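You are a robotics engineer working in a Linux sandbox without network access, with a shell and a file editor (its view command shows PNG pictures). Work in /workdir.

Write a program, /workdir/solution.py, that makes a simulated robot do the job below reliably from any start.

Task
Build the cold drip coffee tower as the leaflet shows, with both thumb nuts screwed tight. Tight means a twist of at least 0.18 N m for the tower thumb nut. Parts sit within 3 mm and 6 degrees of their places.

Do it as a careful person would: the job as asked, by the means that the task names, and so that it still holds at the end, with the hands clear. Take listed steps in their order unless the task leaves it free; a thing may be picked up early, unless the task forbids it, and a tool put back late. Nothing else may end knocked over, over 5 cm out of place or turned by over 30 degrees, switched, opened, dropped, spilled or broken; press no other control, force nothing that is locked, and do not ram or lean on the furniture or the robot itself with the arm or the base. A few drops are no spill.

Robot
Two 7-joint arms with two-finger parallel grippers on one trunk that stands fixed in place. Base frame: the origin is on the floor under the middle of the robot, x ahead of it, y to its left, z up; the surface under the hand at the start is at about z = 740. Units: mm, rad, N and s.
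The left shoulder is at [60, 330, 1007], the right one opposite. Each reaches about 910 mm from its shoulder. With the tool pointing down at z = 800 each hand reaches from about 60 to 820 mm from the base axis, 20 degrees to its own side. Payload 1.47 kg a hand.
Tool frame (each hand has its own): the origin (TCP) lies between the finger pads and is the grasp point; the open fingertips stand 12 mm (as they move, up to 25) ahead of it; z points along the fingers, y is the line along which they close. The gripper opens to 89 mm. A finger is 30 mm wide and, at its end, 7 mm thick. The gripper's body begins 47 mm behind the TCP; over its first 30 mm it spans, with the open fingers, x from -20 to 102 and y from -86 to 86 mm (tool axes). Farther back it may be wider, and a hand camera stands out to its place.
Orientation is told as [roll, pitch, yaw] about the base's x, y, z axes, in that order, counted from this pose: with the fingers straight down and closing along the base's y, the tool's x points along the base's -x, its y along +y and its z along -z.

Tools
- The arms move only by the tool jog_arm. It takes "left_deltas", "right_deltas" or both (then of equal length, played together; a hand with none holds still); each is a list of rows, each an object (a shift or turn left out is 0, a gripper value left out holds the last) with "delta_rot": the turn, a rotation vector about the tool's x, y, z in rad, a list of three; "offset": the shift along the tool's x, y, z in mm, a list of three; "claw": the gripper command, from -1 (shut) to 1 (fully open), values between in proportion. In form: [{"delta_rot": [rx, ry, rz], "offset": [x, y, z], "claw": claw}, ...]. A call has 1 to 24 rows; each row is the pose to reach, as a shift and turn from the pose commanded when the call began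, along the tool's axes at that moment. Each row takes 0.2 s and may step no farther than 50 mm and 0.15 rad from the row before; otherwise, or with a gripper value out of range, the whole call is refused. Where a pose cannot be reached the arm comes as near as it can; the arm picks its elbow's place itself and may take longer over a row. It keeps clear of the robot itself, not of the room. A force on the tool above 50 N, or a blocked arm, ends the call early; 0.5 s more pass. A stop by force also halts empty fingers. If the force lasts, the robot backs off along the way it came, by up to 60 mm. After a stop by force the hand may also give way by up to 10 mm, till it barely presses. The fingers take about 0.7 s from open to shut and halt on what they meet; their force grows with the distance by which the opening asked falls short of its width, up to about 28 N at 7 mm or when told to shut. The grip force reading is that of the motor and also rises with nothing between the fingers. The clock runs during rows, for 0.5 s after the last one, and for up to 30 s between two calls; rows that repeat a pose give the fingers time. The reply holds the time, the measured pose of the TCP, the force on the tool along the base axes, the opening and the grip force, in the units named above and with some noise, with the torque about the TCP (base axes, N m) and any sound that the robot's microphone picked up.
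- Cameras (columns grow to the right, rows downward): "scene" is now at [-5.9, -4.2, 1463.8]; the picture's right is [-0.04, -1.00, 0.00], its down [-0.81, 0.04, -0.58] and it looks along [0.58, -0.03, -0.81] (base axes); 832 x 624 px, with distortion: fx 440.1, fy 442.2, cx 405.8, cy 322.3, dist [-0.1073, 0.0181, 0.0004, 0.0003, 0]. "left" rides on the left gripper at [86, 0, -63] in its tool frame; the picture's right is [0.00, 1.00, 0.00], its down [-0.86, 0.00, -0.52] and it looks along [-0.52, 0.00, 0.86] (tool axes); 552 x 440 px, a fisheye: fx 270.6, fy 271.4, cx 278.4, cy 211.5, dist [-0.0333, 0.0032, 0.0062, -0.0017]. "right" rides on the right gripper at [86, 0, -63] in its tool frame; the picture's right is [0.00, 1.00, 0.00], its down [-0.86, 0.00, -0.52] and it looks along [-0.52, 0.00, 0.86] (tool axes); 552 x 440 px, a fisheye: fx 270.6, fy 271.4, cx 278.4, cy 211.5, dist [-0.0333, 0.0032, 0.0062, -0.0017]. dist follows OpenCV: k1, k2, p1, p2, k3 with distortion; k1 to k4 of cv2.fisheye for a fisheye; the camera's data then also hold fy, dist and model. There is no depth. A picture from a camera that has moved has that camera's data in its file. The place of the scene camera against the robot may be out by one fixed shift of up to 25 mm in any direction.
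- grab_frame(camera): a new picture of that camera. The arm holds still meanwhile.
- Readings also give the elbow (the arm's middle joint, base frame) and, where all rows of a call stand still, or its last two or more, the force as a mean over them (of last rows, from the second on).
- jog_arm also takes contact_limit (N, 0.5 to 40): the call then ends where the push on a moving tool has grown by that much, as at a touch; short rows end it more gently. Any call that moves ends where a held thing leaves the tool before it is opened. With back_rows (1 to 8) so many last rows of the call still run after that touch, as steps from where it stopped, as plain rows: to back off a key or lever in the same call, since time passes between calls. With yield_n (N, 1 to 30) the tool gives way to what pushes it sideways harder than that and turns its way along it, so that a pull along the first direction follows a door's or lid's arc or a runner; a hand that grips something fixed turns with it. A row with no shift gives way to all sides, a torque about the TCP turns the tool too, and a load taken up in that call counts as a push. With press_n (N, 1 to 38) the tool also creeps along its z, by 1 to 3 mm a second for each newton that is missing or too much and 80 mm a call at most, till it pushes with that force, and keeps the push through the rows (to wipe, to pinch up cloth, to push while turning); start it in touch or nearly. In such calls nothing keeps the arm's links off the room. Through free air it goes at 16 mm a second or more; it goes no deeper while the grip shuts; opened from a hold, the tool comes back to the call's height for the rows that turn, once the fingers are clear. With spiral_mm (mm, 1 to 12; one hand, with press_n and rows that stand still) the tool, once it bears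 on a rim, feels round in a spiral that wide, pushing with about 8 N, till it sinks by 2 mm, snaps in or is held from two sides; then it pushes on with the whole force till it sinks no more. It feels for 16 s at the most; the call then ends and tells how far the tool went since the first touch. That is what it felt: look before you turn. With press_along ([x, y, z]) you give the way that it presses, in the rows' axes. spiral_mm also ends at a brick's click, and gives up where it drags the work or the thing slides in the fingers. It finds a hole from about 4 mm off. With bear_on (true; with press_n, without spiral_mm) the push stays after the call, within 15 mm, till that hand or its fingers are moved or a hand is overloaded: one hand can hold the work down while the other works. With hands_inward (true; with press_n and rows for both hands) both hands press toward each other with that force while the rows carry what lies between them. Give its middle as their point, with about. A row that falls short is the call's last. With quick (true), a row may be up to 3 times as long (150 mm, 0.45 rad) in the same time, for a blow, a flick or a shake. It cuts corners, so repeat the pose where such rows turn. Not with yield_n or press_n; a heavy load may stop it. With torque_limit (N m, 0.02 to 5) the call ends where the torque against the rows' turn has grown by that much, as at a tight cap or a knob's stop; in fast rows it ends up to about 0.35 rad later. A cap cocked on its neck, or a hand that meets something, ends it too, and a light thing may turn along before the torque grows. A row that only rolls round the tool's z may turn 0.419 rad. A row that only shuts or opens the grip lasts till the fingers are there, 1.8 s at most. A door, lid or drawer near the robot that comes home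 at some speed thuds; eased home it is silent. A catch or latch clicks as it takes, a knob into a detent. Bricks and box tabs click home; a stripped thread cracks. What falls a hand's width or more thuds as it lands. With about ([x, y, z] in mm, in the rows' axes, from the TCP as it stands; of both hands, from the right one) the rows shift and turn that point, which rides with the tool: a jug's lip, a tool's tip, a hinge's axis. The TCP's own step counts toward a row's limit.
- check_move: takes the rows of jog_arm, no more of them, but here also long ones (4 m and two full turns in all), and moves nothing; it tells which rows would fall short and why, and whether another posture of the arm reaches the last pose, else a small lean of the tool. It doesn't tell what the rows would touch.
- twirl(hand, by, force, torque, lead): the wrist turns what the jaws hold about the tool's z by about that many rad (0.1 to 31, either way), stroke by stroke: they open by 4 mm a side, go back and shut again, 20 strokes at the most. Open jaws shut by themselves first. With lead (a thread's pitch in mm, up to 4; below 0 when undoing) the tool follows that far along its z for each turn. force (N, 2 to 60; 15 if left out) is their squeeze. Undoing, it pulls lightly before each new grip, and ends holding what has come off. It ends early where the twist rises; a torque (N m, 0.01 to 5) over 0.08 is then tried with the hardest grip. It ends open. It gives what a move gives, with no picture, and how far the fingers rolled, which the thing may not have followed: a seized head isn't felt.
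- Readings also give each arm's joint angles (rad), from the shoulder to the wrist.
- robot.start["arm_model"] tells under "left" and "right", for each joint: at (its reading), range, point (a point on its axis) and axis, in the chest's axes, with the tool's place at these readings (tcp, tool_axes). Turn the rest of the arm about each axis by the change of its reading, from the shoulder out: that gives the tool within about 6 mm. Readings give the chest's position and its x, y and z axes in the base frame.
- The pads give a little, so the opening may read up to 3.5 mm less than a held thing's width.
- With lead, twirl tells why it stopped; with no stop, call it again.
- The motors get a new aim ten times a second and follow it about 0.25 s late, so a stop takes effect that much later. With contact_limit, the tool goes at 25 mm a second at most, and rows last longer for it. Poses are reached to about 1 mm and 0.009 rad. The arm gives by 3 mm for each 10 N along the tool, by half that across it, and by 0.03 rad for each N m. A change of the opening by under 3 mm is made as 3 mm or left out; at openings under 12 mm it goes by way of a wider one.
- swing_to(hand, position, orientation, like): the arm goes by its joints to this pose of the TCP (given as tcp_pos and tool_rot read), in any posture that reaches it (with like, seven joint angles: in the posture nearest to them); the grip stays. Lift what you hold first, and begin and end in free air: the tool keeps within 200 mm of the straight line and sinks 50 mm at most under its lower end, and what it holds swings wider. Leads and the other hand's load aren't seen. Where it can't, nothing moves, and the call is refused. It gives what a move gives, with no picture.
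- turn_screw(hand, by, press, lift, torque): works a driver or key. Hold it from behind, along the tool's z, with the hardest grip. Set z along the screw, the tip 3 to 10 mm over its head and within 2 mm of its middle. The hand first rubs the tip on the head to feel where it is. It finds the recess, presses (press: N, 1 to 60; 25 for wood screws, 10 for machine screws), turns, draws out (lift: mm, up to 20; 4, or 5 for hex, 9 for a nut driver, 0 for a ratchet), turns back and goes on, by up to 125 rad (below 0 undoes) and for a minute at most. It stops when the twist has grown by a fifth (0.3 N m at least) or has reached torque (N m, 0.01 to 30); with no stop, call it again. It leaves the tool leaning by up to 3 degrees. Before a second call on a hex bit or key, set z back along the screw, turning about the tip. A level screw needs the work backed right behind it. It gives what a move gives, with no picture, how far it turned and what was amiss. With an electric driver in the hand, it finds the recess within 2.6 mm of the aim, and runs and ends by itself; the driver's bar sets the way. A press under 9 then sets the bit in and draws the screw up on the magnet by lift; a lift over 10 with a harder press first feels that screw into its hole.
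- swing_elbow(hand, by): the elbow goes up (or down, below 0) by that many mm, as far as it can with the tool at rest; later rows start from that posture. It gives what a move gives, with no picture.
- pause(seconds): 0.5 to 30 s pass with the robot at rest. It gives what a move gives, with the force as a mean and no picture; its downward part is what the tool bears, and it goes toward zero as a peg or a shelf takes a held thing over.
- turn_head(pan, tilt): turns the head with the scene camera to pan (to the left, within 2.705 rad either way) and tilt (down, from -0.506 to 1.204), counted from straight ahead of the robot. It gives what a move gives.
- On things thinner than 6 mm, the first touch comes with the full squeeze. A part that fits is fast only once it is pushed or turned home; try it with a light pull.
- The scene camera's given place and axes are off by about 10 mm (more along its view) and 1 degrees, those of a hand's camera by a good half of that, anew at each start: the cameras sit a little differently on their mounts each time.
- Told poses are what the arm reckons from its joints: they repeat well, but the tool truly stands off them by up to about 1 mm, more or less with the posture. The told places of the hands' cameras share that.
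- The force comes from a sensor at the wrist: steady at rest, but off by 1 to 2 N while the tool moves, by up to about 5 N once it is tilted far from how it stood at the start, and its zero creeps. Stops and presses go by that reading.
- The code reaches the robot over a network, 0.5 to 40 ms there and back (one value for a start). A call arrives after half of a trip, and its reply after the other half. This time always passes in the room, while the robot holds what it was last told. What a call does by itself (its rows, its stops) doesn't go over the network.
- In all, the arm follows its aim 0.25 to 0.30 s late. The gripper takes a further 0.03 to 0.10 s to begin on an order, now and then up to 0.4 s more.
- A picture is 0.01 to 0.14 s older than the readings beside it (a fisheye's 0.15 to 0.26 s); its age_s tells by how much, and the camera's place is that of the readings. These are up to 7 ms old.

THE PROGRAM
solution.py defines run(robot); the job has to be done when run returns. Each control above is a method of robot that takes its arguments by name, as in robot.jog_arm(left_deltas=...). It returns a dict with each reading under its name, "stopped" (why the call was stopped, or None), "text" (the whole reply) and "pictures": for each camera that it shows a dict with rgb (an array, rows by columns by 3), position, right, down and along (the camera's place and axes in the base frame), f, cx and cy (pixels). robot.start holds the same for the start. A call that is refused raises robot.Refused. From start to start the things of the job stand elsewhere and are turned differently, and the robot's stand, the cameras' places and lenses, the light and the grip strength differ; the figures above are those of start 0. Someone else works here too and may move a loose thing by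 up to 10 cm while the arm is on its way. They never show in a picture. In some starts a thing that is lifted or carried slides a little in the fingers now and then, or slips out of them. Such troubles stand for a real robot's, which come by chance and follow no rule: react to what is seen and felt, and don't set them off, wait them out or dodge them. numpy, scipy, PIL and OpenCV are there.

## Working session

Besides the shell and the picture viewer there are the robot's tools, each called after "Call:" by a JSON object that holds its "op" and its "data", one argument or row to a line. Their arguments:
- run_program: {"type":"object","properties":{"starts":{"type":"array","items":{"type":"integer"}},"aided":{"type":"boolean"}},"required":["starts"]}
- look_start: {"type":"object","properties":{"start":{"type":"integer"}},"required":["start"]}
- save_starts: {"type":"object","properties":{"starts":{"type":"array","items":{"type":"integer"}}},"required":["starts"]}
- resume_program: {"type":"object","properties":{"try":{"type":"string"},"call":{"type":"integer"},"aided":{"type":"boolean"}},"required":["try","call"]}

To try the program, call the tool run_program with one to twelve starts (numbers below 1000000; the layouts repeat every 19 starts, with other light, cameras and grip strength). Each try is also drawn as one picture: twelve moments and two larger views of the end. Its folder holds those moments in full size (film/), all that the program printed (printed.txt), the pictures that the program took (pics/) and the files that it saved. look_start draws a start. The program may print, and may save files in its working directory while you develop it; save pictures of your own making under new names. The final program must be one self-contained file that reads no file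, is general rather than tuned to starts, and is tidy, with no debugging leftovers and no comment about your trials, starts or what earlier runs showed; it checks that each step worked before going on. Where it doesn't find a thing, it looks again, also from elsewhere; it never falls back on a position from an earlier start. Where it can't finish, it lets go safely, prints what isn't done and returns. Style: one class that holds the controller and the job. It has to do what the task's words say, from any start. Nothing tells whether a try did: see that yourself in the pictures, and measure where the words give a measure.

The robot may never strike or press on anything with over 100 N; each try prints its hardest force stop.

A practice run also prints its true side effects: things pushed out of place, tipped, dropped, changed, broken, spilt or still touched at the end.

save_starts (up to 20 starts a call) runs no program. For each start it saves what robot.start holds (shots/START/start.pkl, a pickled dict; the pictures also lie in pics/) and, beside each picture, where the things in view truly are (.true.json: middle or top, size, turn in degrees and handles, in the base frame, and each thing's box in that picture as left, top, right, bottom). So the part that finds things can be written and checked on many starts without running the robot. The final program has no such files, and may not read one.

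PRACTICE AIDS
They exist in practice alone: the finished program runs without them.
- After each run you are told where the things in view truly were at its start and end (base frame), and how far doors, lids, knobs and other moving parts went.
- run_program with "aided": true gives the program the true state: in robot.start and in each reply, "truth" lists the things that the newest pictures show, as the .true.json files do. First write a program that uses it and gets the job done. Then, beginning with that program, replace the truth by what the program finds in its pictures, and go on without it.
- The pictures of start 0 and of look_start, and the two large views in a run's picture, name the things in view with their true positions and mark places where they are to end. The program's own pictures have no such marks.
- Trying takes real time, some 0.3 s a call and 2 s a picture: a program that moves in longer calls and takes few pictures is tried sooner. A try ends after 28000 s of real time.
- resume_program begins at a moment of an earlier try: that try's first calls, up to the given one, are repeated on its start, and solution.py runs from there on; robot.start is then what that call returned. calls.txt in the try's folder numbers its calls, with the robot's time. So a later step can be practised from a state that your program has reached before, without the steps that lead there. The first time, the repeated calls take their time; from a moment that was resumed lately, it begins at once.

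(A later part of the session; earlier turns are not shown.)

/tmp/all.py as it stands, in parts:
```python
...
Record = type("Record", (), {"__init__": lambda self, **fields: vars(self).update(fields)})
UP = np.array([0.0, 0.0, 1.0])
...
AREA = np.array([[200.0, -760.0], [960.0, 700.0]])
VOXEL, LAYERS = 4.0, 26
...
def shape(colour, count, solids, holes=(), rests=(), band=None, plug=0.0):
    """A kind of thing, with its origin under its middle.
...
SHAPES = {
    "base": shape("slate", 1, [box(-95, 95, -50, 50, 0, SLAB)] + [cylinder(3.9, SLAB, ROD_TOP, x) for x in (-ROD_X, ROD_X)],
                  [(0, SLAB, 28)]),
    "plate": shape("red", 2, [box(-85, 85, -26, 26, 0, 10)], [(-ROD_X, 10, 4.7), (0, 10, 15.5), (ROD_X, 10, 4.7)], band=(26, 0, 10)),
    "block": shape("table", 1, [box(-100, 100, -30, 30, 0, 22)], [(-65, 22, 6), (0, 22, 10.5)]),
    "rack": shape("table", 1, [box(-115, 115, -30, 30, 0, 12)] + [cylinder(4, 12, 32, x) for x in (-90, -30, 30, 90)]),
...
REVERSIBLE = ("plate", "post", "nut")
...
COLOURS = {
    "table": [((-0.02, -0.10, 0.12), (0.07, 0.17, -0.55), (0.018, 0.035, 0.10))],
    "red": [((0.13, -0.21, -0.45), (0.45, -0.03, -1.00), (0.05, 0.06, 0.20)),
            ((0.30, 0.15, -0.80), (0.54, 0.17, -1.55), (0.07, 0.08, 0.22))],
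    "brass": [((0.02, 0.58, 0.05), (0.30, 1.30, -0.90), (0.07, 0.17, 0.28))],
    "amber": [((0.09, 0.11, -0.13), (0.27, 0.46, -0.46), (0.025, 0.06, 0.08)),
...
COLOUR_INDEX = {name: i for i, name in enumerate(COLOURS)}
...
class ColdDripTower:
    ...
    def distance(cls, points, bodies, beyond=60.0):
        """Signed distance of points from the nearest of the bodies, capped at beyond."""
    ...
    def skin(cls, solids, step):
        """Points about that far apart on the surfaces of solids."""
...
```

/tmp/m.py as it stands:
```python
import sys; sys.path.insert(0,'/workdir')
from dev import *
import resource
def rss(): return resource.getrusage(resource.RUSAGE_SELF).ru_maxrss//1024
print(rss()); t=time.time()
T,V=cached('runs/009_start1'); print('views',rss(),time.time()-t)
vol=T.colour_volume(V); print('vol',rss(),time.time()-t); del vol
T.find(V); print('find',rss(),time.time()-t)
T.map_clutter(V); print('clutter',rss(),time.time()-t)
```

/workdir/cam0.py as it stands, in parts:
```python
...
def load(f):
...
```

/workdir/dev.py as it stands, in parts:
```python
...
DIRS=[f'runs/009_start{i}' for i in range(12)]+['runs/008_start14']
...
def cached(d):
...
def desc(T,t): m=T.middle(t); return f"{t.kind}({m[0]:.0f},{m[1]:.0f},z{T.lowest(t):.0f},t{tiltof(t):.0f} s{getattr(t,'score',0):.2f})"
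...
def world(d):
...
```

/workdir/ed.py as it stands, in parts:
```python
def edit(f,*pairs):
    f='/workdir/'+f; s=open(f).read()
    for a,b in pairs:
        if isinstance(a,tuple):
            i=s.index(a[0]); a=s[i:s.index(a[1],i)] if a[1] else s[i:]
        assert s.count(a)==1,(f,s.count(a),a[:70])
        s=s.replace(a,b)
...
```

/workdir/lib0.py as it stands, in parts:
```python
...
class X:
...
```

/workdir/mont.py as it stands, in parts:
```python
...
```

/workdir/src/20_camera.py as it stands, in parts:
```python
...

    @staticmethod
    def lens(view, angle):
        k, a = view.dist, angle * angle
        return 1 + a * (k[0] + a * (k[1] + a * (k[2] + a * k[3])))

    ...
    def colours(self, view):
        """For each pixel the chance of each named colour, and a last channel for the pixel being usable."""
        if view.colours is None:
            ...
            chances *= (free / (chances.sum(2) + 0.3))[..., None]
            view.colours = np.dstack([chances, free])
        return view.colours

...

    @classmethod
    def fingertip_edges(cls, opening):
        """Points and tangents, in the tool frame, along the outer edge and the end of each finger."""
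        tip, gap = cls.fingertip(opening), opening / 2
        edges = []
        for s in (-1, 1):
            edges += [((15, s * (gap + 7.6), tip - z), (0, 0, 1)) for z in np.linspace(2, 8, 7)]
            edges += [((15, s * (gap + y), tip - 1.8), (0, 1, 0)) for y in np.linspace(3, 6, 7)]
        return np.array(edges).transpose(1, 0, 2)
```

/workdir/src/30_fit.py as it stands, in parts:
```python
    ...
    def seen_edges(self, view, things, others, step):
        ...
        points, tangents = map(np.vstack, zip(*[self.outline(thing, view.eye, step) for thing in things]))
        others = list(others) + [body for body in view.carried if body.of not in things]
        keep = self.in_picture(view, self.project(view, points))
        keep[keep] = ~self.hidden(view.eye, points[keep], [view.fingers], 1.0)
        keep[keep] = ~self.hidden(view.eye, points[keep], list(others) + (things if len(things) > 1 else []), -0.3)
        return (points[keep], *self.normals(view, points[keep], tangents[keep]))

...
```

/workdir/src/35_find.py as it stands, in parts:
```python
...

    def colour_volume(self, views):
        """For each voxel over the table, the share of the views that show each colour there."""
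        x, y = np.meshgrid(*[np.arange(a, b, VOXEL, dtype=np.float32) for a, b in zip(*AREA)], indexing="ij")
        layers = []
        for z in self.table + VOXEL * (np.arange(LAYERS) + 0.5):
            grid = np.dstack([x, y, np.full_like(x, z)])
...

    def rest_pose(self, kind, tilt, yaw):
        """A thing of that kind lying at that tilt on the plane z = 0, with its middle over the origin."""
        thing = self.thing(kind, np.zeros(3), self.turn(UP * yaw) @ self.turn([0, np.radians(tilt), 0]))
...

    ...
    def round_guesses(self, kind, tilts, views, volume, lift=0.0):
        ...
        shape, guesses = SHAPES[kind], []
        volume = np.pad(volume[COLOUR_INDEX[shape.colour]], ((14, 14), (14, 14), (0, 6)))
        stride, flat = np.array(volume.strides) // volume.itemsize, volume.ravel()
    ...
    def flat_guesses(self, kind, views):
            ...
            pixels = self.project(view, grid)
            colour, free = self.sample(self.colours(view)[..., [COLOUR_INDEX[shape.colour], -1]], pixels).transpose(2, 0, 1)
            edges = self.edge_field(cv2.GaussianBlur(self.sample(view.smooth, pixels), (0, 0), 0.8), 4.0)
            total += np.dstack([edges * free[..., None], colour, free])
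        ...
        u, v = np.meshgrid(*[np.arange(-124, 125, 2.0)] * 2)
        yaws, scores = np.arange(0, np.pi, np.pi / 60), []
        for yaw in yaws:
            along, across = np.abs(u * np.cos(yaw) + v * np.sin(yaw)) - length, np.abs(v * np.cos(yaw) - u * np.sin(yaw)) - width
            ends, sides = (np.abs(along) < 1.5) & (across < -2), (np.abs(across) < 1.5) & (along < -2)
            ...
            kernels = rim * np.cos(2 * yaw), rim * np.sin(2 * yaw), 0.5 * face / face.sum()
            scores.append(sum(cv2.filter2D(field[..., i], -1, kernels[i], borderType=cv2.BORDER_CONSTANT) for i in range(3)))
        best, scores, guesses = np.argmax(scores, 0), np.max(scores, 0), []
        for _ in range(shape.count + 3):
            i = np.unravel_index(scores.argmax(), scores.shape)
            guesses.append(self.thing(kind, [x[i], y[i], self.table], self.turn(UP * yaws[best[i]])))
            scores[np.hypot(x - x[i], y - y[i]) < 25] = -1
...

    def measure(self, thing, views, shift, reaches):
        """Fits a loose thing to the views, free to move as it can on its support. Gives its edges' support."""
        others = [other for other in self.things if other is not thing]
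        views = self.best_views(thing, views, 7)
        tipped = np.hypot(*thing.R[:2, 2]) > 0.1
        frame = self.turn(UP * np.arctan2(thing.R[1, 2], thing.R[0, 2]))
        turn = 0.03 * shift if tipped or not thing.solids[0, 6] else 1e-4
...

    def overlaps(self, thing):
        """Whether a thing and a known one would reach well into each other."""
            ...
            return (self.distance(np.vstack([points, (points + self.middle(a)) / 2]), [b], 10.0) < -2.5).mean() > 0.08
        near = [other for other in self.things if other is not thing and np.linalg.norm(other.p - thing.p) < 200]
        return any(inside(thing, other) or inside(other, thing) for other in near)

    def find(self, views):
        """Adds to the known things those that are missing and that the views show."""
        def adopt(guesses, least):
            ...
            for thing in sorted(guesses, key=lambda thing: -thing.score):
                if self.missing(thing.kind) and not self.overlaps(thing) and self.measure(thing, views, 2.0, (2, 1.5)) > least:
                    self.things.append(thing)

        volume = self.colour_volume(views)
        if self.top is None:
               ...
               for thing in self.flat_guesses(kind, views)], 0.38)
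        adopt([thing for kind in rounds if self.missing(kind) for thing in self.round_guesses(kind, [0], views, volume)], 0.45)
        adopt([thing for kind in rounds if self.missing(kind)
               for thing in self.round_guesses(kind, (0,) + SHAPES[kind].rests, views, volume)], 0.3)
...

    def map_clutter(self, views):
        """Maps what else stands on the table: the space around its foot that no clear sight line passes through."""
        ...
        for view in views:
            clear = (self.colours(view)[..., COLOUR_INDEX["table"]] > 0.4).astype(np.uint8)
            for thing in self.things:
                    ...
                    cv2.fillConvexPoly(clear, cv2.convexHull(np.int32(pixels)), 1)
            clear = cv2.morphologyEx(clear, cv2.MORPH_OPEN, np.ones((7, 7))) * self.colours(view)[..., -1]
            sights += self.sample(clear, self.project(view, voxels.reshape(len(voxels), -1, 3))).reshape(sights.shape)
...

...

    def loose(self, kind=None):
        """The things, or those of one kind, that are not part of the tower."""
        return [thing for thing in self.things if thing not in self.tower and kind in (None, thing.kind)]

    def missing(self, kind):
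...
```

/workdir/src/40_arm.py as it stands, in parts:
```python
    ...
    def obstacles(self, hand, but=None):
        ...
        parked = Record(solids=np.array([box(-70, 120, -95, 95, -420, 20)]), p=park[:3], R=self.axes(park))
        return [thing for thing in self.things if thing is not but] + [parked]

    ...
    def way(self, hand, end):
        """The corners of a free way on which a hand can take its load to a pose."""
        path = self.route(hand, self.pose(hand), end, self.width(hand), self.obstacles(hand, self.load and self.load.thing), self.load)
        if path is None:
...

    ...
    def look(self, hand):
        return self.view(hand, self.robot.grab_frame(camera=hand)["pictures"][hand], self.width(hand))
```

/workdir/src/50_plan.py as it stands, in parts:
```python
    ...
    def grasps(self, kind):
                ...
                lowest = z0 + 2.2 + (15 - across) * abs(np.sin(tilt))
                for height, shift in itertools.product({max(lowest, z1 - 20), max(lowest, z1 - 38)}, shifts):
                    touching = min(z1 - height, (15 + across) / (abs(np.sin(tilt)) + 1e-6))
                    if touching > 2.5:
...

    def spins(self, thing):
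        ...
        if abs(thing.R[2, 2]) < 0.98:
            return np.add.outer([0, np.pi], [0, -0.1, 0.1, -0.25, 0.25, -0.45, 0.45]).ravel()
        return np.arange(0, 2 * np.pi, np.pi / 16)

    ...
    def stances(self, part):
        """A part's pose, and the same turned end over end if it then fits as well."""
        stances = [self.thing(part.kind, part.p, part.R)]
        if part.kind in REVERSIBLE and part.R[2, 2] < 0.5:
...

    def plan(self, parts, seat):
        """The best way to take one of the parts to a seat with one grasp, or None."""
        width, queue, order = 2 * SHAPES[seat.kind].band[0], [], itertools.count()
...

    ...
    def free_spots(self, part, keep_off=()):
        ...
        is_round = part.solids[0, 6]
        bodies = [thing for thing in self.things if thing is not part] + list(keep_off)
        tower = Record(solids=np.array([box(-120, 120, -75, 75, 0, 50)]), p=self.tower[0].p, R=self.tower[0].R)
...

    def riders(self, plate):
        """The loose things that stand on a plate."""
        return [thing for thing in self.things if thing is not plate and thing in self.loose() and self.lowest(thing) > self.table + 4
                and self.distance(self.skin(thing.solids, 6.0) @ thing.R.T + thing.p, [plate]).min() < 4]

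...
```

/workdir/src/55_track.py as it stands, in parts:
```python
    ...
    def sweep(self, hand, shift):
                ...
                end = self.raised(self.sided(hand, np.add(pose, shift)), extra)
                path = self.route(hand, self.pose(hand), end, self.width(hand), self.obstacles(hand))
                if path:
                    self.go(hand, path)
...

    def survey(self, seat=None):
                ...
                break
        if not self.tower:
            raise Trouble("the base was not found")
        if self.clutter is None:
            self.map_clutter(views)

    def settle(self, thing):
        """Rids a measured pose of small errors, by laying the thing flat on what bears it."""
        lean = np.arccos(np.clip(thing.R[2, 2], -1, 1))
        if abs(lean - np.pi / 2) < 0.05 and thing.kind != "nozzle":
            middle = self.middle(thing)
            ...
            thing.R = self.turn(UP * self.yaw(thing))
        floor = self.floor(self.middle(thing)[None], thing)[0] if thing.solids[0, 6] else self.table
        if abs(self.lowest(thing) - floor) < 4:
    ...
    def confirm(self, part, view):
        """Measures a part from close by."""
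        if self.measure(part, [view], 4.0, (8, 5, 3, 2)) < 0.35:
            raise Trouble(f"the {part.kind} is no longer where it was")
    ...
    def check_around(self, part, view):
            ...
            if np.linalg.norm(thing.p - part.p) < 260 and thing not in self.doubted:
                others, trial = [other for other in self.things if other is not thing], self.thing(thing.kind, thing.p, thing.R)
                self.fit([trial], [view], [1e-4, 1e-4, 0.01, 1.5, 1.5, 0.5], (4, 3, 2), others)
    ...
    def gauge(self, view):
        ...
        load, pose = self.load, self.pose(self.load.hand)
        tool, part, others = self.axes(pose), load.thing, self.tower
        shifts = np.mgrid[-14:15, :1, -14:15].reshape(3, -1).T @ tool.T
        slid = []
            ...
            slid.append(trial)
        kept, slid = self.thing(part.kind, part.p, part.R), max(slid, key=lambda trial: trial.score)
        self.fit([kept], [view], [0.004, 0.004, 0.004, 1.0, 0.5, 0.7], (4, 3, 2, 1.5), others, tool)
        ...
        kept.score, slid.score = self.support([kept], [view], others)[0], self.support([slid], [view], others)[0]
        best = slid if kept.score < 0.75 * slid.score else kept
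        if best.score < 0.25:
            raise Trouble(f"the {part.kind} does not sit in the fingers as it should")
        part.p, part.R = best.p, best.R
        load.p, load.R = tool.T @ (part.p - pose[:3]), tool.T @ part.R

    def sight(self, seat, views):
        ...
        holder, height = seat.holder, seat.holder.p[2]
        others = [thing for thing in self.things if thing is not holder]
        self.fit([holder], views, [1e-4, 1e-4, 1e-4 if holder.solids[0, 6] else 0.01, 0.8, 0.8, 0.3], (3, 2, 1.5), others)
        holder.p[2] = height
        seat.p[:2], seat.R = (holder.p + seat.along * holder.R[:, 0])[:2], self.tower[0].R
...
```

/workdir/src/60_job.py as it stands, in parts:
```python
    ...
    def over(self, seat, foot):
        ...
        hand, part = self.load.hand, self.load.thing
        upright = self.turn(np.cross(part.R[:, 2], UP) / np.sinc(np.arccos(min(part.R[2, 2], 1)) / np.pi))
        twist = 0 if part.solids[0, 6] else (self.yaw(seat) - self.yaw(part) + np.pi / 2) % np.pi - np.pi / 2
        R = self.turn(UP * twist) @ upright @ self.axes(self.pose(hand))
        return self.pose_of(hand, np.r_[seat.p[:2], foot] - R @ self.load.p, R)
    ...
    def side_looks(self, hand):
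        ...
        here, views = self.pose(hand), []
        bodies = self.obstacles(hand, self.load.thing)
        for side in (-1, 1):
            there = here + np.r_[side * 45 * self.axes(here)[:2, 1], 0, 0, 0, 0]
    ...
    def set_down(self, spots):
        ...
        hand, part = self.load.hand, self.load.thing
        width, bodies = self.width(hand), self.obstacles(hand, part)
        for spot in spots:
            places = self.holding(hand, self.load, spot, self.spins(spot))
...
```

```bash
cd /workdir; export OMP_NUM_THREADS=1; cat > /tmp/e.py <<'E'
import sys; sys.path.insert(0,'/workdir')
from ed import edit
edit('src/10_geom.py',
('''    @staticmethod
    def thing(kind, p, R):
        return Record(kind=kind, solids=SHAPES[kind].solids, p=np.array(p, float), R=np.array(R, float))
''','''    @classmethod
    def least_turn(cls, a, b):
        """The least turn that takes the direction a to the direction b."""
        axis = np.cross(a, b)
        return cls.turn(axis * np.arctan2(np.linalg.norm(axis), np.dot(a, b)) / (np.linalg.norm(axis) + 1e-12))

    @staticmethod
    def thing(kind, p, R):
        return Record(kind=kind, solids=SHAPES[kind].solids, p=np.array(p, float), R=np.array(R, float))

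    @classmethod
    def copy(cls, thing):
        return cls.thing(thing.kind, thing.p, thing.R)
'''))
edit('src/20_camera.py',
('''        """For each pixel the chance of each named colour, and a last channel for the pixel being usable."""''',
 '''        """For each pixel the chance of each named colour, and a last channel for the pixel being usable, in 255ths."""'''),
('view.colours = np.dstack([chances, free])','view.colours = np.uint8(255 * np.dstack([chances, free]) + 0.5)'),
)
edit('src/30_fit.py',
('''        others = list(others) + [body for body in view.carried if body.of not in things]
''',''),
('list(others) + (things if len(things) > 1 else [])','list(others) + view.carried + (things if len(things) > 1 else [])'))
edit('src/35_find.py',
(('        layers = []\n','\n    def rest_pose'),'''        volume = np.zeros((len(COLOURS),) + x.shape + (LAYERS,), np.float16)
        for layer in range(LAYERS):
            grid = np.dstack([x, y, np.full_like(x, self.table + VOXEL * (layer + 0.5))])
            total = sum(self.sample(self.colours(view), self.project(view, grid)) / np.float32(255) for view in views)
            volume[..., layer] = np.moveaxis(total[..., :-1] / np.maximum(total[..., -1:], min(2.5, len(views))), 2, 0)
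        return volume
'''),
('np.pad(volume[COLOUR_INDEX[shape.colour]],','np.pad(np.float32(volume[COLOUR_INDEX[shape.colour]]),'),
('pixels).transpose(2, 0, 1)\n            edges','pixels).transpose(2, 0, 1) / 255\n            edges'),
('''        yaws, scores = np.arange(0, np.pi, np.pi / 60), []
        for yaw in yaws:
''','''        yaws, scores, guesses = np.zeros(x.shape), np.full(x.shape, -1.0), []
        for yaw in np.arange(0, np.pi, np.pi / 60):
'''),
(('            scores.append(sum(cv2.filter2D','        for _ in range(shape.count + 3)'),'''            score = sum(cv2.filter2D(field[..., i], -1, kernels[i], borderType=cv2.BORDER_CONSTANT) for i in range(3))
            yaws[score > scores], scores = yaw, np.maximum(score, scores)
'''),
('self.turn(UP * yaws[best[i]])','self.turn(UP * yaws[i])'),
('COLOUR_INDEX["table"]] > 0.4).astype','COLOUR_INDEX["table"]] > 100).astype'),
('np.ones((7, 7))) * self.colours(view)[..., -1]','np.ones((7, 7))) * (self.colours(view)[..., -1] / np.float32(255))'),
('''        others = [other for other in self.things if other is not thing]
        views = self.best_views(thing, views, 7)
        tipped = np.hypot(*thing.R[:2, 2]) > 0.1
''','''        others, views = self.others(thing), self.best_views(thing, views, 7)
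        tipped = np.hypot(*thing.R[:2, 2]) > 0.03
'''),
('''    def overlaps(self, thing):''','''    def loosen(self, thing, views):
        """Lets a thing take any lean and height where the views speak for it, as when it has fallen on another."""
        trial, others = self.copy(thing), self.others(thing)
        views = self.best_views(thing, views, 7)
        self.fit([trial], views, [0.15, 0.15, 0.1, 6, 6, 8], (7, 5, 4, 3, 2, 1.5), others)
        trial.score = self.support([trial], views, others)[0]
        if trial.score > thing.score + 0.06 and self.lowest(trial) > self.table - 4:
            thing.p, thing.R, thing.score = trial.p, trial.R, trial.score

    def overlaps(self, thing):'''),
('''        near = [other for other in self.things if other is not thing and np.linalg.norm(other.p - thing.p) < 200]''',
 '''        near = [other for other in self.others(thing) if np.linalg.norm(other.p - thing.p) < 200]'''),
('''                if self.missing(thing.kind) and not self.overlaps(thing) and self.measure(thing, views, 2.0, (2, 1.5)) > least:
                    self.things.append(thing)
''','''                if self.missing(thing.kind):
                    thing.score = self.measure(thing, views, 2.0, (2, 1.5))
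                    if self.tower:
                        self.loosen(thing, views)
                    if thing.score > least and not self.overlaps(thing):
                        self.things.append(thing)
'''),
('''        adopt([thing for kind in rounds if self.missing(kind) for thing in self.round_guesses(kind, [0], views, volume)], 0.45)
''','''        if not self.tower:
            adopt([thing for kind in rounds if self.missing(kind) for thing in self.round_guesses(kind, [0], views, volume)], 0.45)
'''),
('''    def loose(self, kind=None):
        """The things, or those of one kind, that are not part of the tower."""
        return [thing for thing in self.things if thing not in self.tower and kind in (None, thing.kind)]
''','''    def others(self, *things):
        """The known things besides these and the load."""
        return [other for other in self.things if other not in things and not (self.load and other is self.load.thing)]

    def loose(self, kind=None):
        """The things, or those of one kind, that are neither held nor part of the tower."""
        return [thing for thing in self.others(*self.tower) if kind in (None, thing.kind)]
'''),
)
edit('src/40_arm.py',
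('''        return self.view(hand, self.robot.grab_frame(camera=hand)["pictures"][hand], self.width(hand))
''','''        view = self.view(hand, self.robot.grab_frame(camera=hand)["pictures"][hand], self.width(hand))
        view.carried = [self.copy(self.load.thing)] if self.load else []
        return view
'''),
('''        return [thing for thing in self.things if thing is not but] + [parked]''','''        return self.others(but) + [parked]'''),
('self.obstacles(hand, self.load and self.load.thing), self.load)','self.obstacles(hand), self.load)'),
)
edit('src/50_plan.py',
('''                for height, shift in itertools.product({max(lowest, z1 - 20), max(lowest, z1 - 38)}, shifts):
''','''                heights = {max(lowest, z1 - depth) for depth in ((20, 38) if z1 - z0 > 14 else (14, 5))}
                for height, shift in itertools.product(heights, shifts):
'''),
('''            return np.add.outer([0, np.pi], [0, -0.1, 0.1, -0.25, 0.25, -0.45, 0.45]).ravel()
''','''            level = np.arctan2(thing.R[2, 1], thing.R[2, 0])
            return level + np.add.outer([0, np.pi], [0, -0.1, 0.1, -0.25, 0.25, -0.45, 0.45]).ravel()
'''),
('stances = [self.thing(part.kind, part.p, part.R)]','stances = [self.copy(part)]'),
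('bodies = [thing for thing in self.things if thing is not part] + list(keep_off)','bodies = self.others(part) + list(keep_off)'),
('''        return [thing for thing in self.things if thing is not plate and thing in self.loose() and self.lowest(thing) > self.table + 4
''','''        return [thing for thing in self.others(plate, *self.tower) if self.lowest(thing) > self.table + 4
'''),
)
edit('src/55_track.py',
(('        lean = np.arccos(np.clip(thing.R[2, 2], -1, 1))\n        if abs(lean','        floor = self.floor'),'''        middle, axis = self.middle(thing), thing.R[:, 2]
        if abs(axis[2]) < 0.05 and thing.kind != "nozzle":
            axis = axis * [1, 1, 0]
        elif np.hypot(*axis[:2]) < 0.03:
            axis = axis * UP
        thing.R = self.least_turn(thing.R[:, 2], axis) @ thing.R
        thing.p += middle - self.middle(thing)
'''),
('(8, 5, 3, 2)) < 0.35','(8, 5, 3, 2)) < 0.27'),
('others, trial = [other for other in self.things if other is not thing], self.thing(thing.kind, thing.p, thing.R)','others, trial = self.others(thing), self.copy(thing)'),
('''        tool, part, others = self.axes(pose), load.thing, self.tower
''','''        tool, part, others, view.carried = self.axes(pose), load.thing, self.tower, []
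'''),
('kept, slid = self.thing(part.kind, part.p, part.R), max','kept, slid = self.copy(part), max'),
('''        best = slid if kept.score < 0.75 * slid.score else kept
''','''        change = np.linalg.norm(self.middle(slid) - self.middle(kept)) + 40 * np.linalg.norm(slid.R[:, 2] - kept.R[:, 2])
        best = slid if slid.score - kept.score > (0.1 if kept.score < 0.3 else 0.08 + 0.02 * change) else kept
'''),
('''        part.p, part.R = best.p, best.R
        load.p''','''        part.p, part.R, view.carried = best.p, best.R, [best]
        load.p'''),
('''        others = [thing for thing in self.things if thing is not holder]
        self.fit([holder], views, [1e-4, 1e-4, 1e-4 if holder.solids[0, 6] else 0.01, 0.8, 0.8, 0.3], (3, 2, 1.5), others)
''','''        self.fit([holder], views, [1e-4, 1e-4, 1e-4 if holder.solids[0, 6] else 0.01, 0.8, 0.8, 0.3], (3, 2, 1.5), self.others(holder))
'''),
)
edit('src/60_job.py',
('''        upright = self.turn(np.cross(part.R[:, 2], UP) / np.sinc(np.arccos(min(part.R[2, 2], 1)) / np.pi))
''',''),
('self.turn(UP * twist) @ upright @ self.axes','self.turn(UP * twist) @ self.least_turn(part.R[:, 2], UP) @ self.axes'),
('        bodies = self.obstacles(hand, self.load.thing)\n        for side','        bodies = self.obstacles(hand)\n        for side'),
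('            bodies = self.obstacles(hand, self.load.thing)\n            if self.room','            bodies = self.obstacles(hand)\n            if self.room'),
('self.width(hand), self.obstacles(hand, part)\n        for spot','self.width(hand), self.obstacles(hand)\n        for spot'),
)
E
python /tmp/e.py; grep -n "colours(" src/*.py | cut -c1-170; python /tmp/m.py
```

```text
src/20_camera.py:69:    def colours(self, view):
src/35_find.py:9:            total = sum(self.sample(self.colours(view), self.project(view, grid)) / np.float32(255) for view in views)
src/35_find.py:94:            colour, free = self.sample(self.colours(view)[..., [COLOUR_INDEX[shape.colour], -1]], pixels).transpose(2, 0, 1) / 255
src/35_find.py:172:            clear = (self.colours(view)[..., COLOUR_INDEX["table"]] > 100).astype(np.uint8)
src/35_find.py:177:            clear = cv2.morphologyEx(clear, cv2.MORPH_OPEN, np.ones((7, 7))) * (self.colours(view)[..., -1] / np.float32(255))
92
views 201 0.33281540870666504
vol 291 5.434694766998291
find 320 21.702040672302246
clutter 320 21.974937677383423
```

```bash
cd /workdir; export OMP_NUM_THREADS=1; cat > /tmp/e.py <<'E'
import sys; sys.path.insert(0,'/workdir')
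from ed import edit
edit('src/35_find.py',
(('    def colour_volume','\n    def rest_pose'),'''    def colour_volume(self, views, images, layers):
        """For each voxel over the table, the share of the views that show each colour of their images there."""
        x, y = np.meshgrid(*[np.arange(a, b, VOXEL, dtype=np.float32) for a, b in zip(*AREA)], indexing="ij")
        volume = np.zeros((images[0].shape[2] - 1,) + x.shape + (layers,), np.float16)
        for layer in range(layers):
            grid = np.dstack([x, y, np.full_like(x, self.table + VOXEL * (layer + 0.5))])
            total = sum(self.sample(image, self.project(view, grid)) / np.float32(255) for view, image in zip(views, images))
            volume[..., layer] = np.moveaxis(total[..., :-1] / np.maximum(total[..., -1:], min(2.5, len(views))), 2, 0)
        return volume

    def silhouettes(self, view, things, grow):
        """One where things, each grown by that much, cover the picture."""
        covered = np.zeros(view.rgb.shape[:2], np.uint8)
        for thing in things:
            for solid in thing.solids + grow * np.array([0, 0, 0, 1, 1, 1, 0]):
                pixels = self.project(view, self.skin(solid[None], 12.0) @ thing.R.T + thing.p)
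                cv2.fillConvexPoly(covered, cv2.convexHull(np.int32(pixels)), 1)
        return covered
'''),
('volume = self.colour_volume(views)','volume = self.colour_volume(views, [self.colours(view) for view in views], LAYERS)'),
(('            clear = (self.colours(view)[..., COLOUR_INDEX["table"]] > 100)','            clear = cv2.morphologyEx'),
'''            clear = (self.colours(view)[..., COLOUR_INDEX["table"]] > 100) | self.silhouettes(view, self.things, 4.0)
'''),
('''    def measure(self, thing, views, shift, reaches):''','''    def stray_guesses(self, kind, views):
        """Poses, at any lean and height, at which a part fills a patch of its colour that no known thing accounts for."""
        shape, rng, guesses = SHAPES[kind], np.random.default_rng(0), []
        alike = [thing for thing in self.things if SHAPES[thing.kind].colour == shape.colour]
        images = [self.colours(view)[..., [COLOUR_INDEX[shape.colour], -1]] * (1 - self.silhouettes(view, alike, 1.5))[..., None] for view in views]
        volume, corner = np.float32(self.colour_volume(views, images, 72)[0]), np.r_[AREA[0], self.table + VOXEL / 2]
        smooth = ndimage.uniform_filter(volume, 3)
        cells = np.argwhere(smooth > 0.25)
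        spots = corner + cells * VOXEL
        ceiling = self.table + np.where(np.linalg.norm((spots - self.tower[0].p)[:, :2], axis=1) < 130, 300, 110)
        smooth[tuple(cells[~self.over_table(spots, 0) | (spots[:, 2] > ceiling) | (self.gap(spots + 20 * UP, [], 20.0) < 5)].T)] = 0
        cloud = rng.uniform(-1, 1, (20000, 3)) * (np.r_[shape.solids[:, 3:5].max(0), shape.height / 2] + 9)
        gap = self.distance(cloud, [self.thing(kind, -UP * shape.height / 2, np.eye(3))])
        cloud = np.vstack([cloud[gap < -0.5][:100], cloud[(gap > 3) & (gap < 9)][:100]]).T
        for _ in range(3):
            peak = np.unravel_index(smooth.argmax(), smooth.shape)
            if smooth[peak] < 0.3:
                break
            patches = ndimage.label(smooth > 0.65 * smooth[peak])[0]
            cells = np.argwhere(patches == patches[peak])
            smooth[ndimage.binary_dilation(patches == patches[peak], iterations=6)] = 0
            for R in Rotation.random(40, rng).as_matrix():
                middle = corner + cells.mean(0) * VOXEL
                for spread in np.linspace(1, 0.1, 10)[:, None] * np.sign(np.arange(60)):
                    turns = self.turn(rng.normal(0, 0.06 if 0.7 < shape.height / shape.radius / 2 < 1.4 else 0.4, (60, 3)) * spread[:, None]) @ R
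                    middles = middle + rng.normal(0, 8, (60, 3)) * spread[:, None]
                    index = (turns @ cloud + (middles - corner)[..., None]) / VOXEL
                    share = ndimage.map_coordinates(volume, index.transpose(1, 0, 2), order=1)
                    best = (share[:, :100].mean(1) - share[:, 100:].mean(1)).argmax()
                    R, middle = turns[best], middles[best]
                guesses.append(self.thing(kind, middle - R[:, 2] * shape.height / 2, R))
                guesses[-1].score = 0.0
                for _ in range(2):
                    self.loosen(guesses[-1], views)
        return sorted(guesses, key=lambda thing: -thing.score)[:4]

    def measure(self, thing, views, shift, reaches):'''),
)
E
python /tmp/e.py; cat > t23.py <<'E'
from dev import *
d=DIRS[int(sys.argv[1])]; T,V=cached(d); W=world(d); T.things,T.top,T.clutter=W.things,W.top,W.clutter
for t in T.things: t.solids=SHAPES[t.kind].solids
T.tower=T.known('base'); seen=set()
for t in list(T.things):
    if not SHAPES[t.kind].band or t.kind in seen or (len(sys.argv)>2 and t.kind not in sys.argv[2:]): continue
    seen.add(t.kind); T.things.remove(t); t0=time.time(); G=T.stray_guesses(t.kind,V); T.things.append(t)
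    print(desc(T,t),f'{time.time()-t0:.0f}s',[f"d{np.linalg.norm(T.middle(g)-T.middle(t)):.0f} a{np.degrees(np.arccos(np.clip(g.R[:,2]@t.R[:,2],-1,1))):.0f} s{g.score:.2f}" for g in G],flush=True)
E
ls /tmp/things_* | wc -l; (python t23.py 12 > /tmp/a.txt 2>&1 &  python t23.py 11 > /tmp/b.txt 2>&1; wait); cat /tmp/a.txt /tmp/b.txt
```

```text
13
plate(577,-203,z738,t0 s0.73) 30s ['d0 a179 s0.71', 'd0 a179 s0.71', 'd0 a179 s0.71', 'd0 a179 s0.71']
post(318,431,z739,t0 s0.80) 17s ['d0 a0 s0.78', 'd0 a0 s0.78', 'd0 a180 s0.78', 'd0 a180 s0.78']
spreader(383,-394,z738,t0 s0.75) 17s ['d6 a171 s0.47', 'd6 a172 s0.47', 'd6 a169 s0.47', 'd6 a169 s0.47']
nut(462,245,z739,t0 s0.71) 15s ['d1 a5 s0.78', 'd0 a3 s0.78', 'd0 a2 s0.78', 'd1 a1 s0.78']
basket(315,-266,z739,t0 s0.70) 15s ['d397 a122 s0.39', 'd390 a59 s0.27', 'd395 a114 s0.26', 'd386 a59 s0.25']
funnel(279,375,z740,t0 s0.68) 18s ['d0 a1 s0.67', 'd0 a1 s0.67', 'd0 a1 s0.67', 'd0 a1 s0.67']
cup(297,-41,z738,t0 s0.53) 19s ['d1 a2 s0.50', 'd1 a1 s0.50', 'd1 a1 s0.50', 'd1 a2 s0.50']
lid(409,-222,z761,t0 s0.51) 20s ['d1 a5 s0.54', 'd2 a6 s0.54', 'd1 a6 s0.54', 'd1 a5 s0.54']
flask(497,-205,z738,t91 s0.47) 20s ['d2 a0 s0.49', 'd2 a0 s0.49', 'd12 a180 s0.40', 'd12 a179 s0.40']
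beaker(325,240,z740,t0 s0.42) 16s ['d313 a115 s0.44', 'd1 a179 s0.43', 'd330 a115 s0.42', 'd329 a115 s0.42']
nozzle(500,-84,z739,t89 s0.39) 18s ['d1 a1 s0.41', 'd1 a0 s0.41', 'd1 a0 s0.41', 'd1 a0 s0.41']
plate(375,287,z739,t0 s0.76) 32s ['d0 a1 s0.72', 'd0 a1 s0.72', 'd0 a1 s0.72', 'd0 a1 s0.72']
post(342,406,z739,t0 s0.84) 17s ['d0 a180 s0.82', 'd0 a180 s0.81', 'd0 a180 s0.81', 'd0 a0 s0.81']
nut(655,321,z739,t0 s0.80) 16s ['d0 a1 s0.77', 'd0 a1 s0.77', 'd0 a1 s0.77', 'd0 a1 s0.77']
funnel(472,464,z740,t0 s0.73) 17s ['d0 a2 s0.74', 'd0 a2 s0.74', 'd0 a2 s0.73', 'd0 a2 s0.73']
spreader(333,-280,z739,t0 s0.69) 15s ['d6 a173 s0.48', 'd6 a173 s0.48', 'd6 a172 s0.47', 'd6 a171 s0.47']
basket(336,-413,z740,t0 s0.59) 18s ['d422 a125 s0.34', 'd422 a125 s0.28', 'd420 a118 s0.27', 'd417 a51 s0.25']
lid(461,-235,z761,t0 s0.51) 21s ['d1 a4 s0.51', 'd1 a5 s0.51', 'd1 a5 s0.51', 'd1 a5 s0.50']
flask(366,-16,z741,t0 s0.49) 17s ['d1 a1 s0.47', 'd1 a1 s0.47', 'd1 a1 s0.47', 'd622 a142 s0.41']
nozzle(347,-216,z739,t41 s0.47) 20s ['d1 a2 s0.48', 'd1 a2 s0.47', 'd6 a44 s0.35', 'd7 a118 s0.33']
cup(472,-16,z740,t0 s0.44) 20s ['d1 a3 s0.42', 'd1 a3 s0.42', 'd1 a1 s0.41', 'd1 a2 s0.41']
beaker(317,181,z740,t0 s0.43) 16s ['d0 a179 s0.41', 'd0 a1 s0.40', 'd1 a2 s0.39', 'd481 a90 s0.31']
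```

```bash
cd /workdir; export OMP_NUM_THREADS=1; cat > /tmp/e.py <<'E'
import sys; sys.path.insert(0,'/workdir')
from ed import edit
edit('src/35_find.py',
(('    def stray_guesses','    def measure'),'''    def stray_guesses(self, kind, views):
        """Poses, at any lean and height, at which a part fills a patch of its colour that no known thing accounts for."""
        shape, guesses = SHAPES[kind], []
        alike = [thing for thing in self.things if SHAPES[thing.kind].colour == shape.colour]
        images = [self.colours(view)[..., [COLOUR_INDEX[shape.colour], -1]] * (1 - self.silhouettes(view, alike, 1.5))[..., None] for view in views]
        volume = np.float32(self.colour_volume(views, images, 72)[0])
        smooth = ndimage.uniform_filter(volume, 3)
        cells = np.argwhere(smooth > 0.15)
        spots = np.r_[AREA[0], self.table + VOXEL / 2] + cells * VOXEL
        ceiling = self.table + np.where(np.linalg.norm((spots - self.tower[0].p)[:, :2], axis=1) < 130, 300, 110)
        if len(cells):
            taken = (self.gap(spots + 20 * UP, [], 20.0) < 5) | (self.distance(spots, self.things, 10.0) < 4)
            smooth[tuple(cells[taken | ~self.over_table(spots, 0) | (spots[:, 2] > ceiling)].T)] = 0
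        for _ in range(3):
            peak = np.unravel_index(smooth.argmax(), smooth.shape)
            if smooth[peak] > 0.25:
                patches = ndimage.label(smooth > 0.65 * smooth[peak])[0]
                guesses += self.fillings(kind, volume, np.argwhere(patches == patches[peak]).mean(0))
                smooth[ndimage.binary_dilation(patches == patches[peak], iterations=6)] = 0
        for thing in guesses + guesses:
            self.loosen(thing, views)
        guesses = [thing for thing in sorted(guesses, key=lambda thing: -thing.score)[:40] if not self.overlaps(thing)][:3]
        return guesses + [self.flipped(thing) for thing in guesses]

    def fillings(self, kind, volume, cell):
        """Poses, climbed to from all sides, in which a part fills the colour volume around a cell."""
        shape, rng, poses = SHAPES[kind], np.random.default_rng(0), []
        cloud = rng.uniform(-1, 1, (20000, 3)) * (np.r_[shape.solids[:, 3:5].max(0), shape.height / 2] + 9)
        gap = self.distance(cloud, [self.thing(kind, -UP * shape.height / 2, np.eye(3))])
        cloud = np.vstack([cloud[gap < -0.5][:100], cloud[(gap > 3) & (gap < 9)][:100]]).T / VOXEL
        stout = 1.4 < shape.height / shape.radius < 2.8
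        for R in Rotation.random(40, rng).as_matrix():
            middle = cell
            for spread in np.outer(np.linspace(1, 0.1, 10), np.arange(60) > 0)[..., None]:
                turns = self.turn(rng.normal(0, 0.06 if stout else 0.4, (60, 3)) * spread) @ R
                middles = middle + rng.normal(0, 2, (60, 3)) * spread
                share = ndimage.map_coordinates(volume, (turns @ cloud + middles[..., None]).transpose(1, 0, 2), order=1)
                best = (share[:, :100].sum(1) - share[:, 100:].sum(1)).argmax()
                R, middle = turns[best], middles[best]
            poses.append(self.thing(kind, np.r_[AREA[0], self.table + VOXEL / 2] + middle * VOXEL - R[:, 2] * shape.height / 2, R))
        return poses

'''),
('''        if trial.score > thing.score + 0.06 and''','''        if trial.score > thing.score + 0.05 and'''),
(('    def find(self, views):','    def map_clutter'),'''    def adopt(self, guesses, views, least):
        """Takes over, best first, the guesses at missing things whose edges have at least that support in the views."""
        for thing in guesses:
            thing.score = self.measure(thing, views, 4.0, (4, 3, 2))
            if self.tower:
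                self.loosen(thing, views)
        for thing in sorted(guesses, key=lambda thing: -thing.score - 0.03 * (thing.R[2, 2] > 0.99)):
            if self.missing(thing.kind) and not self.overlaps(thing) and self.measure(thing, views, 2.0, (2, 1.5)) > least:
                self.things.append(thing)

    def find(self, views):
        """Adds to the known things those that are missing and that the views show."""
        def missing(is_round):
            return [kind for kind, shape in SHAPES.items() if self.missing(kind) and shape.solids[0, 6] == is_round]

        def strays(kind):
            return self.stray_guesses(kind, views) if self.tower and SHAPES[kind].band else []

        volume = self.colour_volume(views, [self.colours(view) for view in views], LAYERS)
        if self.top is None:
            patches = ndimage.label(ndimage.binary_opening(volume[COLOUR_INDEX["table"], :, :, 0] > 0.5, iterations=3))[0]
            cells = np.argwhere(patches == np.bincount(patches[patches > 0]).argmax())
            self.top = ConvexHull(AREA[0] + cells * VOXEL).equations
        self.adopt([thing for kind in missing(False) for thing in self.flat_guesses(kind, views) + strays(kind)], views, 0.38)
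        if not self.tower:
            self.adopt([thing for kind in missing(True) for thing in self.round_guesses(kind, [0], views, volume)], views, 0.45)
        self.adopt([thing for kind in missing(True)
                    for thing in self.round_guesses(kind, (0,) + SHAPES[kind].rests, views, volume) + strays(kind)], views, 0.3)
        self.adopt([thing for kind in missing(True) for lift in (11, 22)
                    for thing in self.round_guesses(kind, [0], views, volume, lift)], views, 0.38)

'''),
)
edit('src/10_geom.py',
('p=np.array(p, float), R=np.array(R, float))','p=np.array(p, float), R=np.array(R, float), score=0.0)'),
('''    @staticmethod
    def yaw(thing):''','''    @classmethod
    def flipped(cls, thing):
        """A copy of a thing, turned end over end in its place."""
        return cls.thing(thing.kind, 2 * cls.middle(thing) - thing.p, thing.R * [-1, 1, -1])

    @staticmethod
    def yaw(thing):'''))
edit('src/50_plan.py',
(('        stances = [self.copy(part)]','\n    def plan(self'),'''        ways = [self.copy(part)] + [self.flipped(part)] * (part.kind in REVERSIBLE)
        return [stance for stance in ways if stance.R[2, 2] > -0.5]
'''))
E
python /tmp/e.py; sed -i 's/G=T.stray_guesses(t.kind,V); T.things.append(t)/T.find(V); G=[g for g in T.things[n:]]; T.things=T.things[:n]+[t]/; s/T.things.remove(t); t0/T.things.remove(t); n=len(T.things); t0/' t23.py;  (python t23.py 12 > /tmp/a.txt 2>&1 &  python t23.py 11 > /tmp/b.txt 2>&1; wait); cat /tmp/a.txt /tmp/b.txt
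```

```text
plate(577,-203,z738,t0 s0.73) 34s ['d0 a1 s0.70']
post(318,431,z739,t0 s0.80) 24s ['d0 a0 s0.78']
spreader(383,-394,z738,t0 s0.75) 19s ['d1 a1 s0.74']
nut(462,245,z739,t0 s0.71) 17s ['d0 a3 s0.78']
basket(315,-266,z739,t0 s0.70) 24s ['d0 a0 s0.67']
funnel(279,375,z740,t0 s0.68) 24s ['d0 a1 s0.67']
cup(297,-41,z738,t0 s0.53) 28s ['d1 a1 s0.51']
lid(409,-222,z761,t0 s0.51) 32s ['d1 a5 s0.55']
flask(497,-205,z738,t91 s0.47) 28s ['d2 a0 s0.49']
beaker(325,240,z740,t0 s0.42) 23s ['d1 a179 s0.43']
nozzle(500,-84,z739,t89 s0.39) 27s ['d1 a0 s0.41']
plate(375,287,z739,t0 s0.76) 37s ['d0 a0 s0.73']
post(342,406,z739,t0 s0.84) 24s ['d0 a0 s0.81']
nut(655,321,z739,t0 s0.80) 19s ['d0 a1 s0.77']
funnel(472,464,z740,t0 s0.73) 20s ['d0 a2 s0.74']
spreader(333,-280,z739,t0 s0.69) 20s ['d2 a0 s0.66']
basket(336,-413,z740,t0 s0.59) 28s ['d0 a0 s0.56']
lid(461,-235,z761,t0 s0.51) 33s ['d1 a5 s0.51']
flask(366,-16,z741,t0 s0.49) 26s ['d1 a1 s0.47']
nozzle(347,-216,z739,t41 s0.47) 27s ['d1 a1 s0.48']
cup(472,-16,z740,t0 s0.44) 28s ['d1 a2 s0.42']
beaker(317,181,z740,t0 s0.43) 22s ['d0 a0 s0.40']
```

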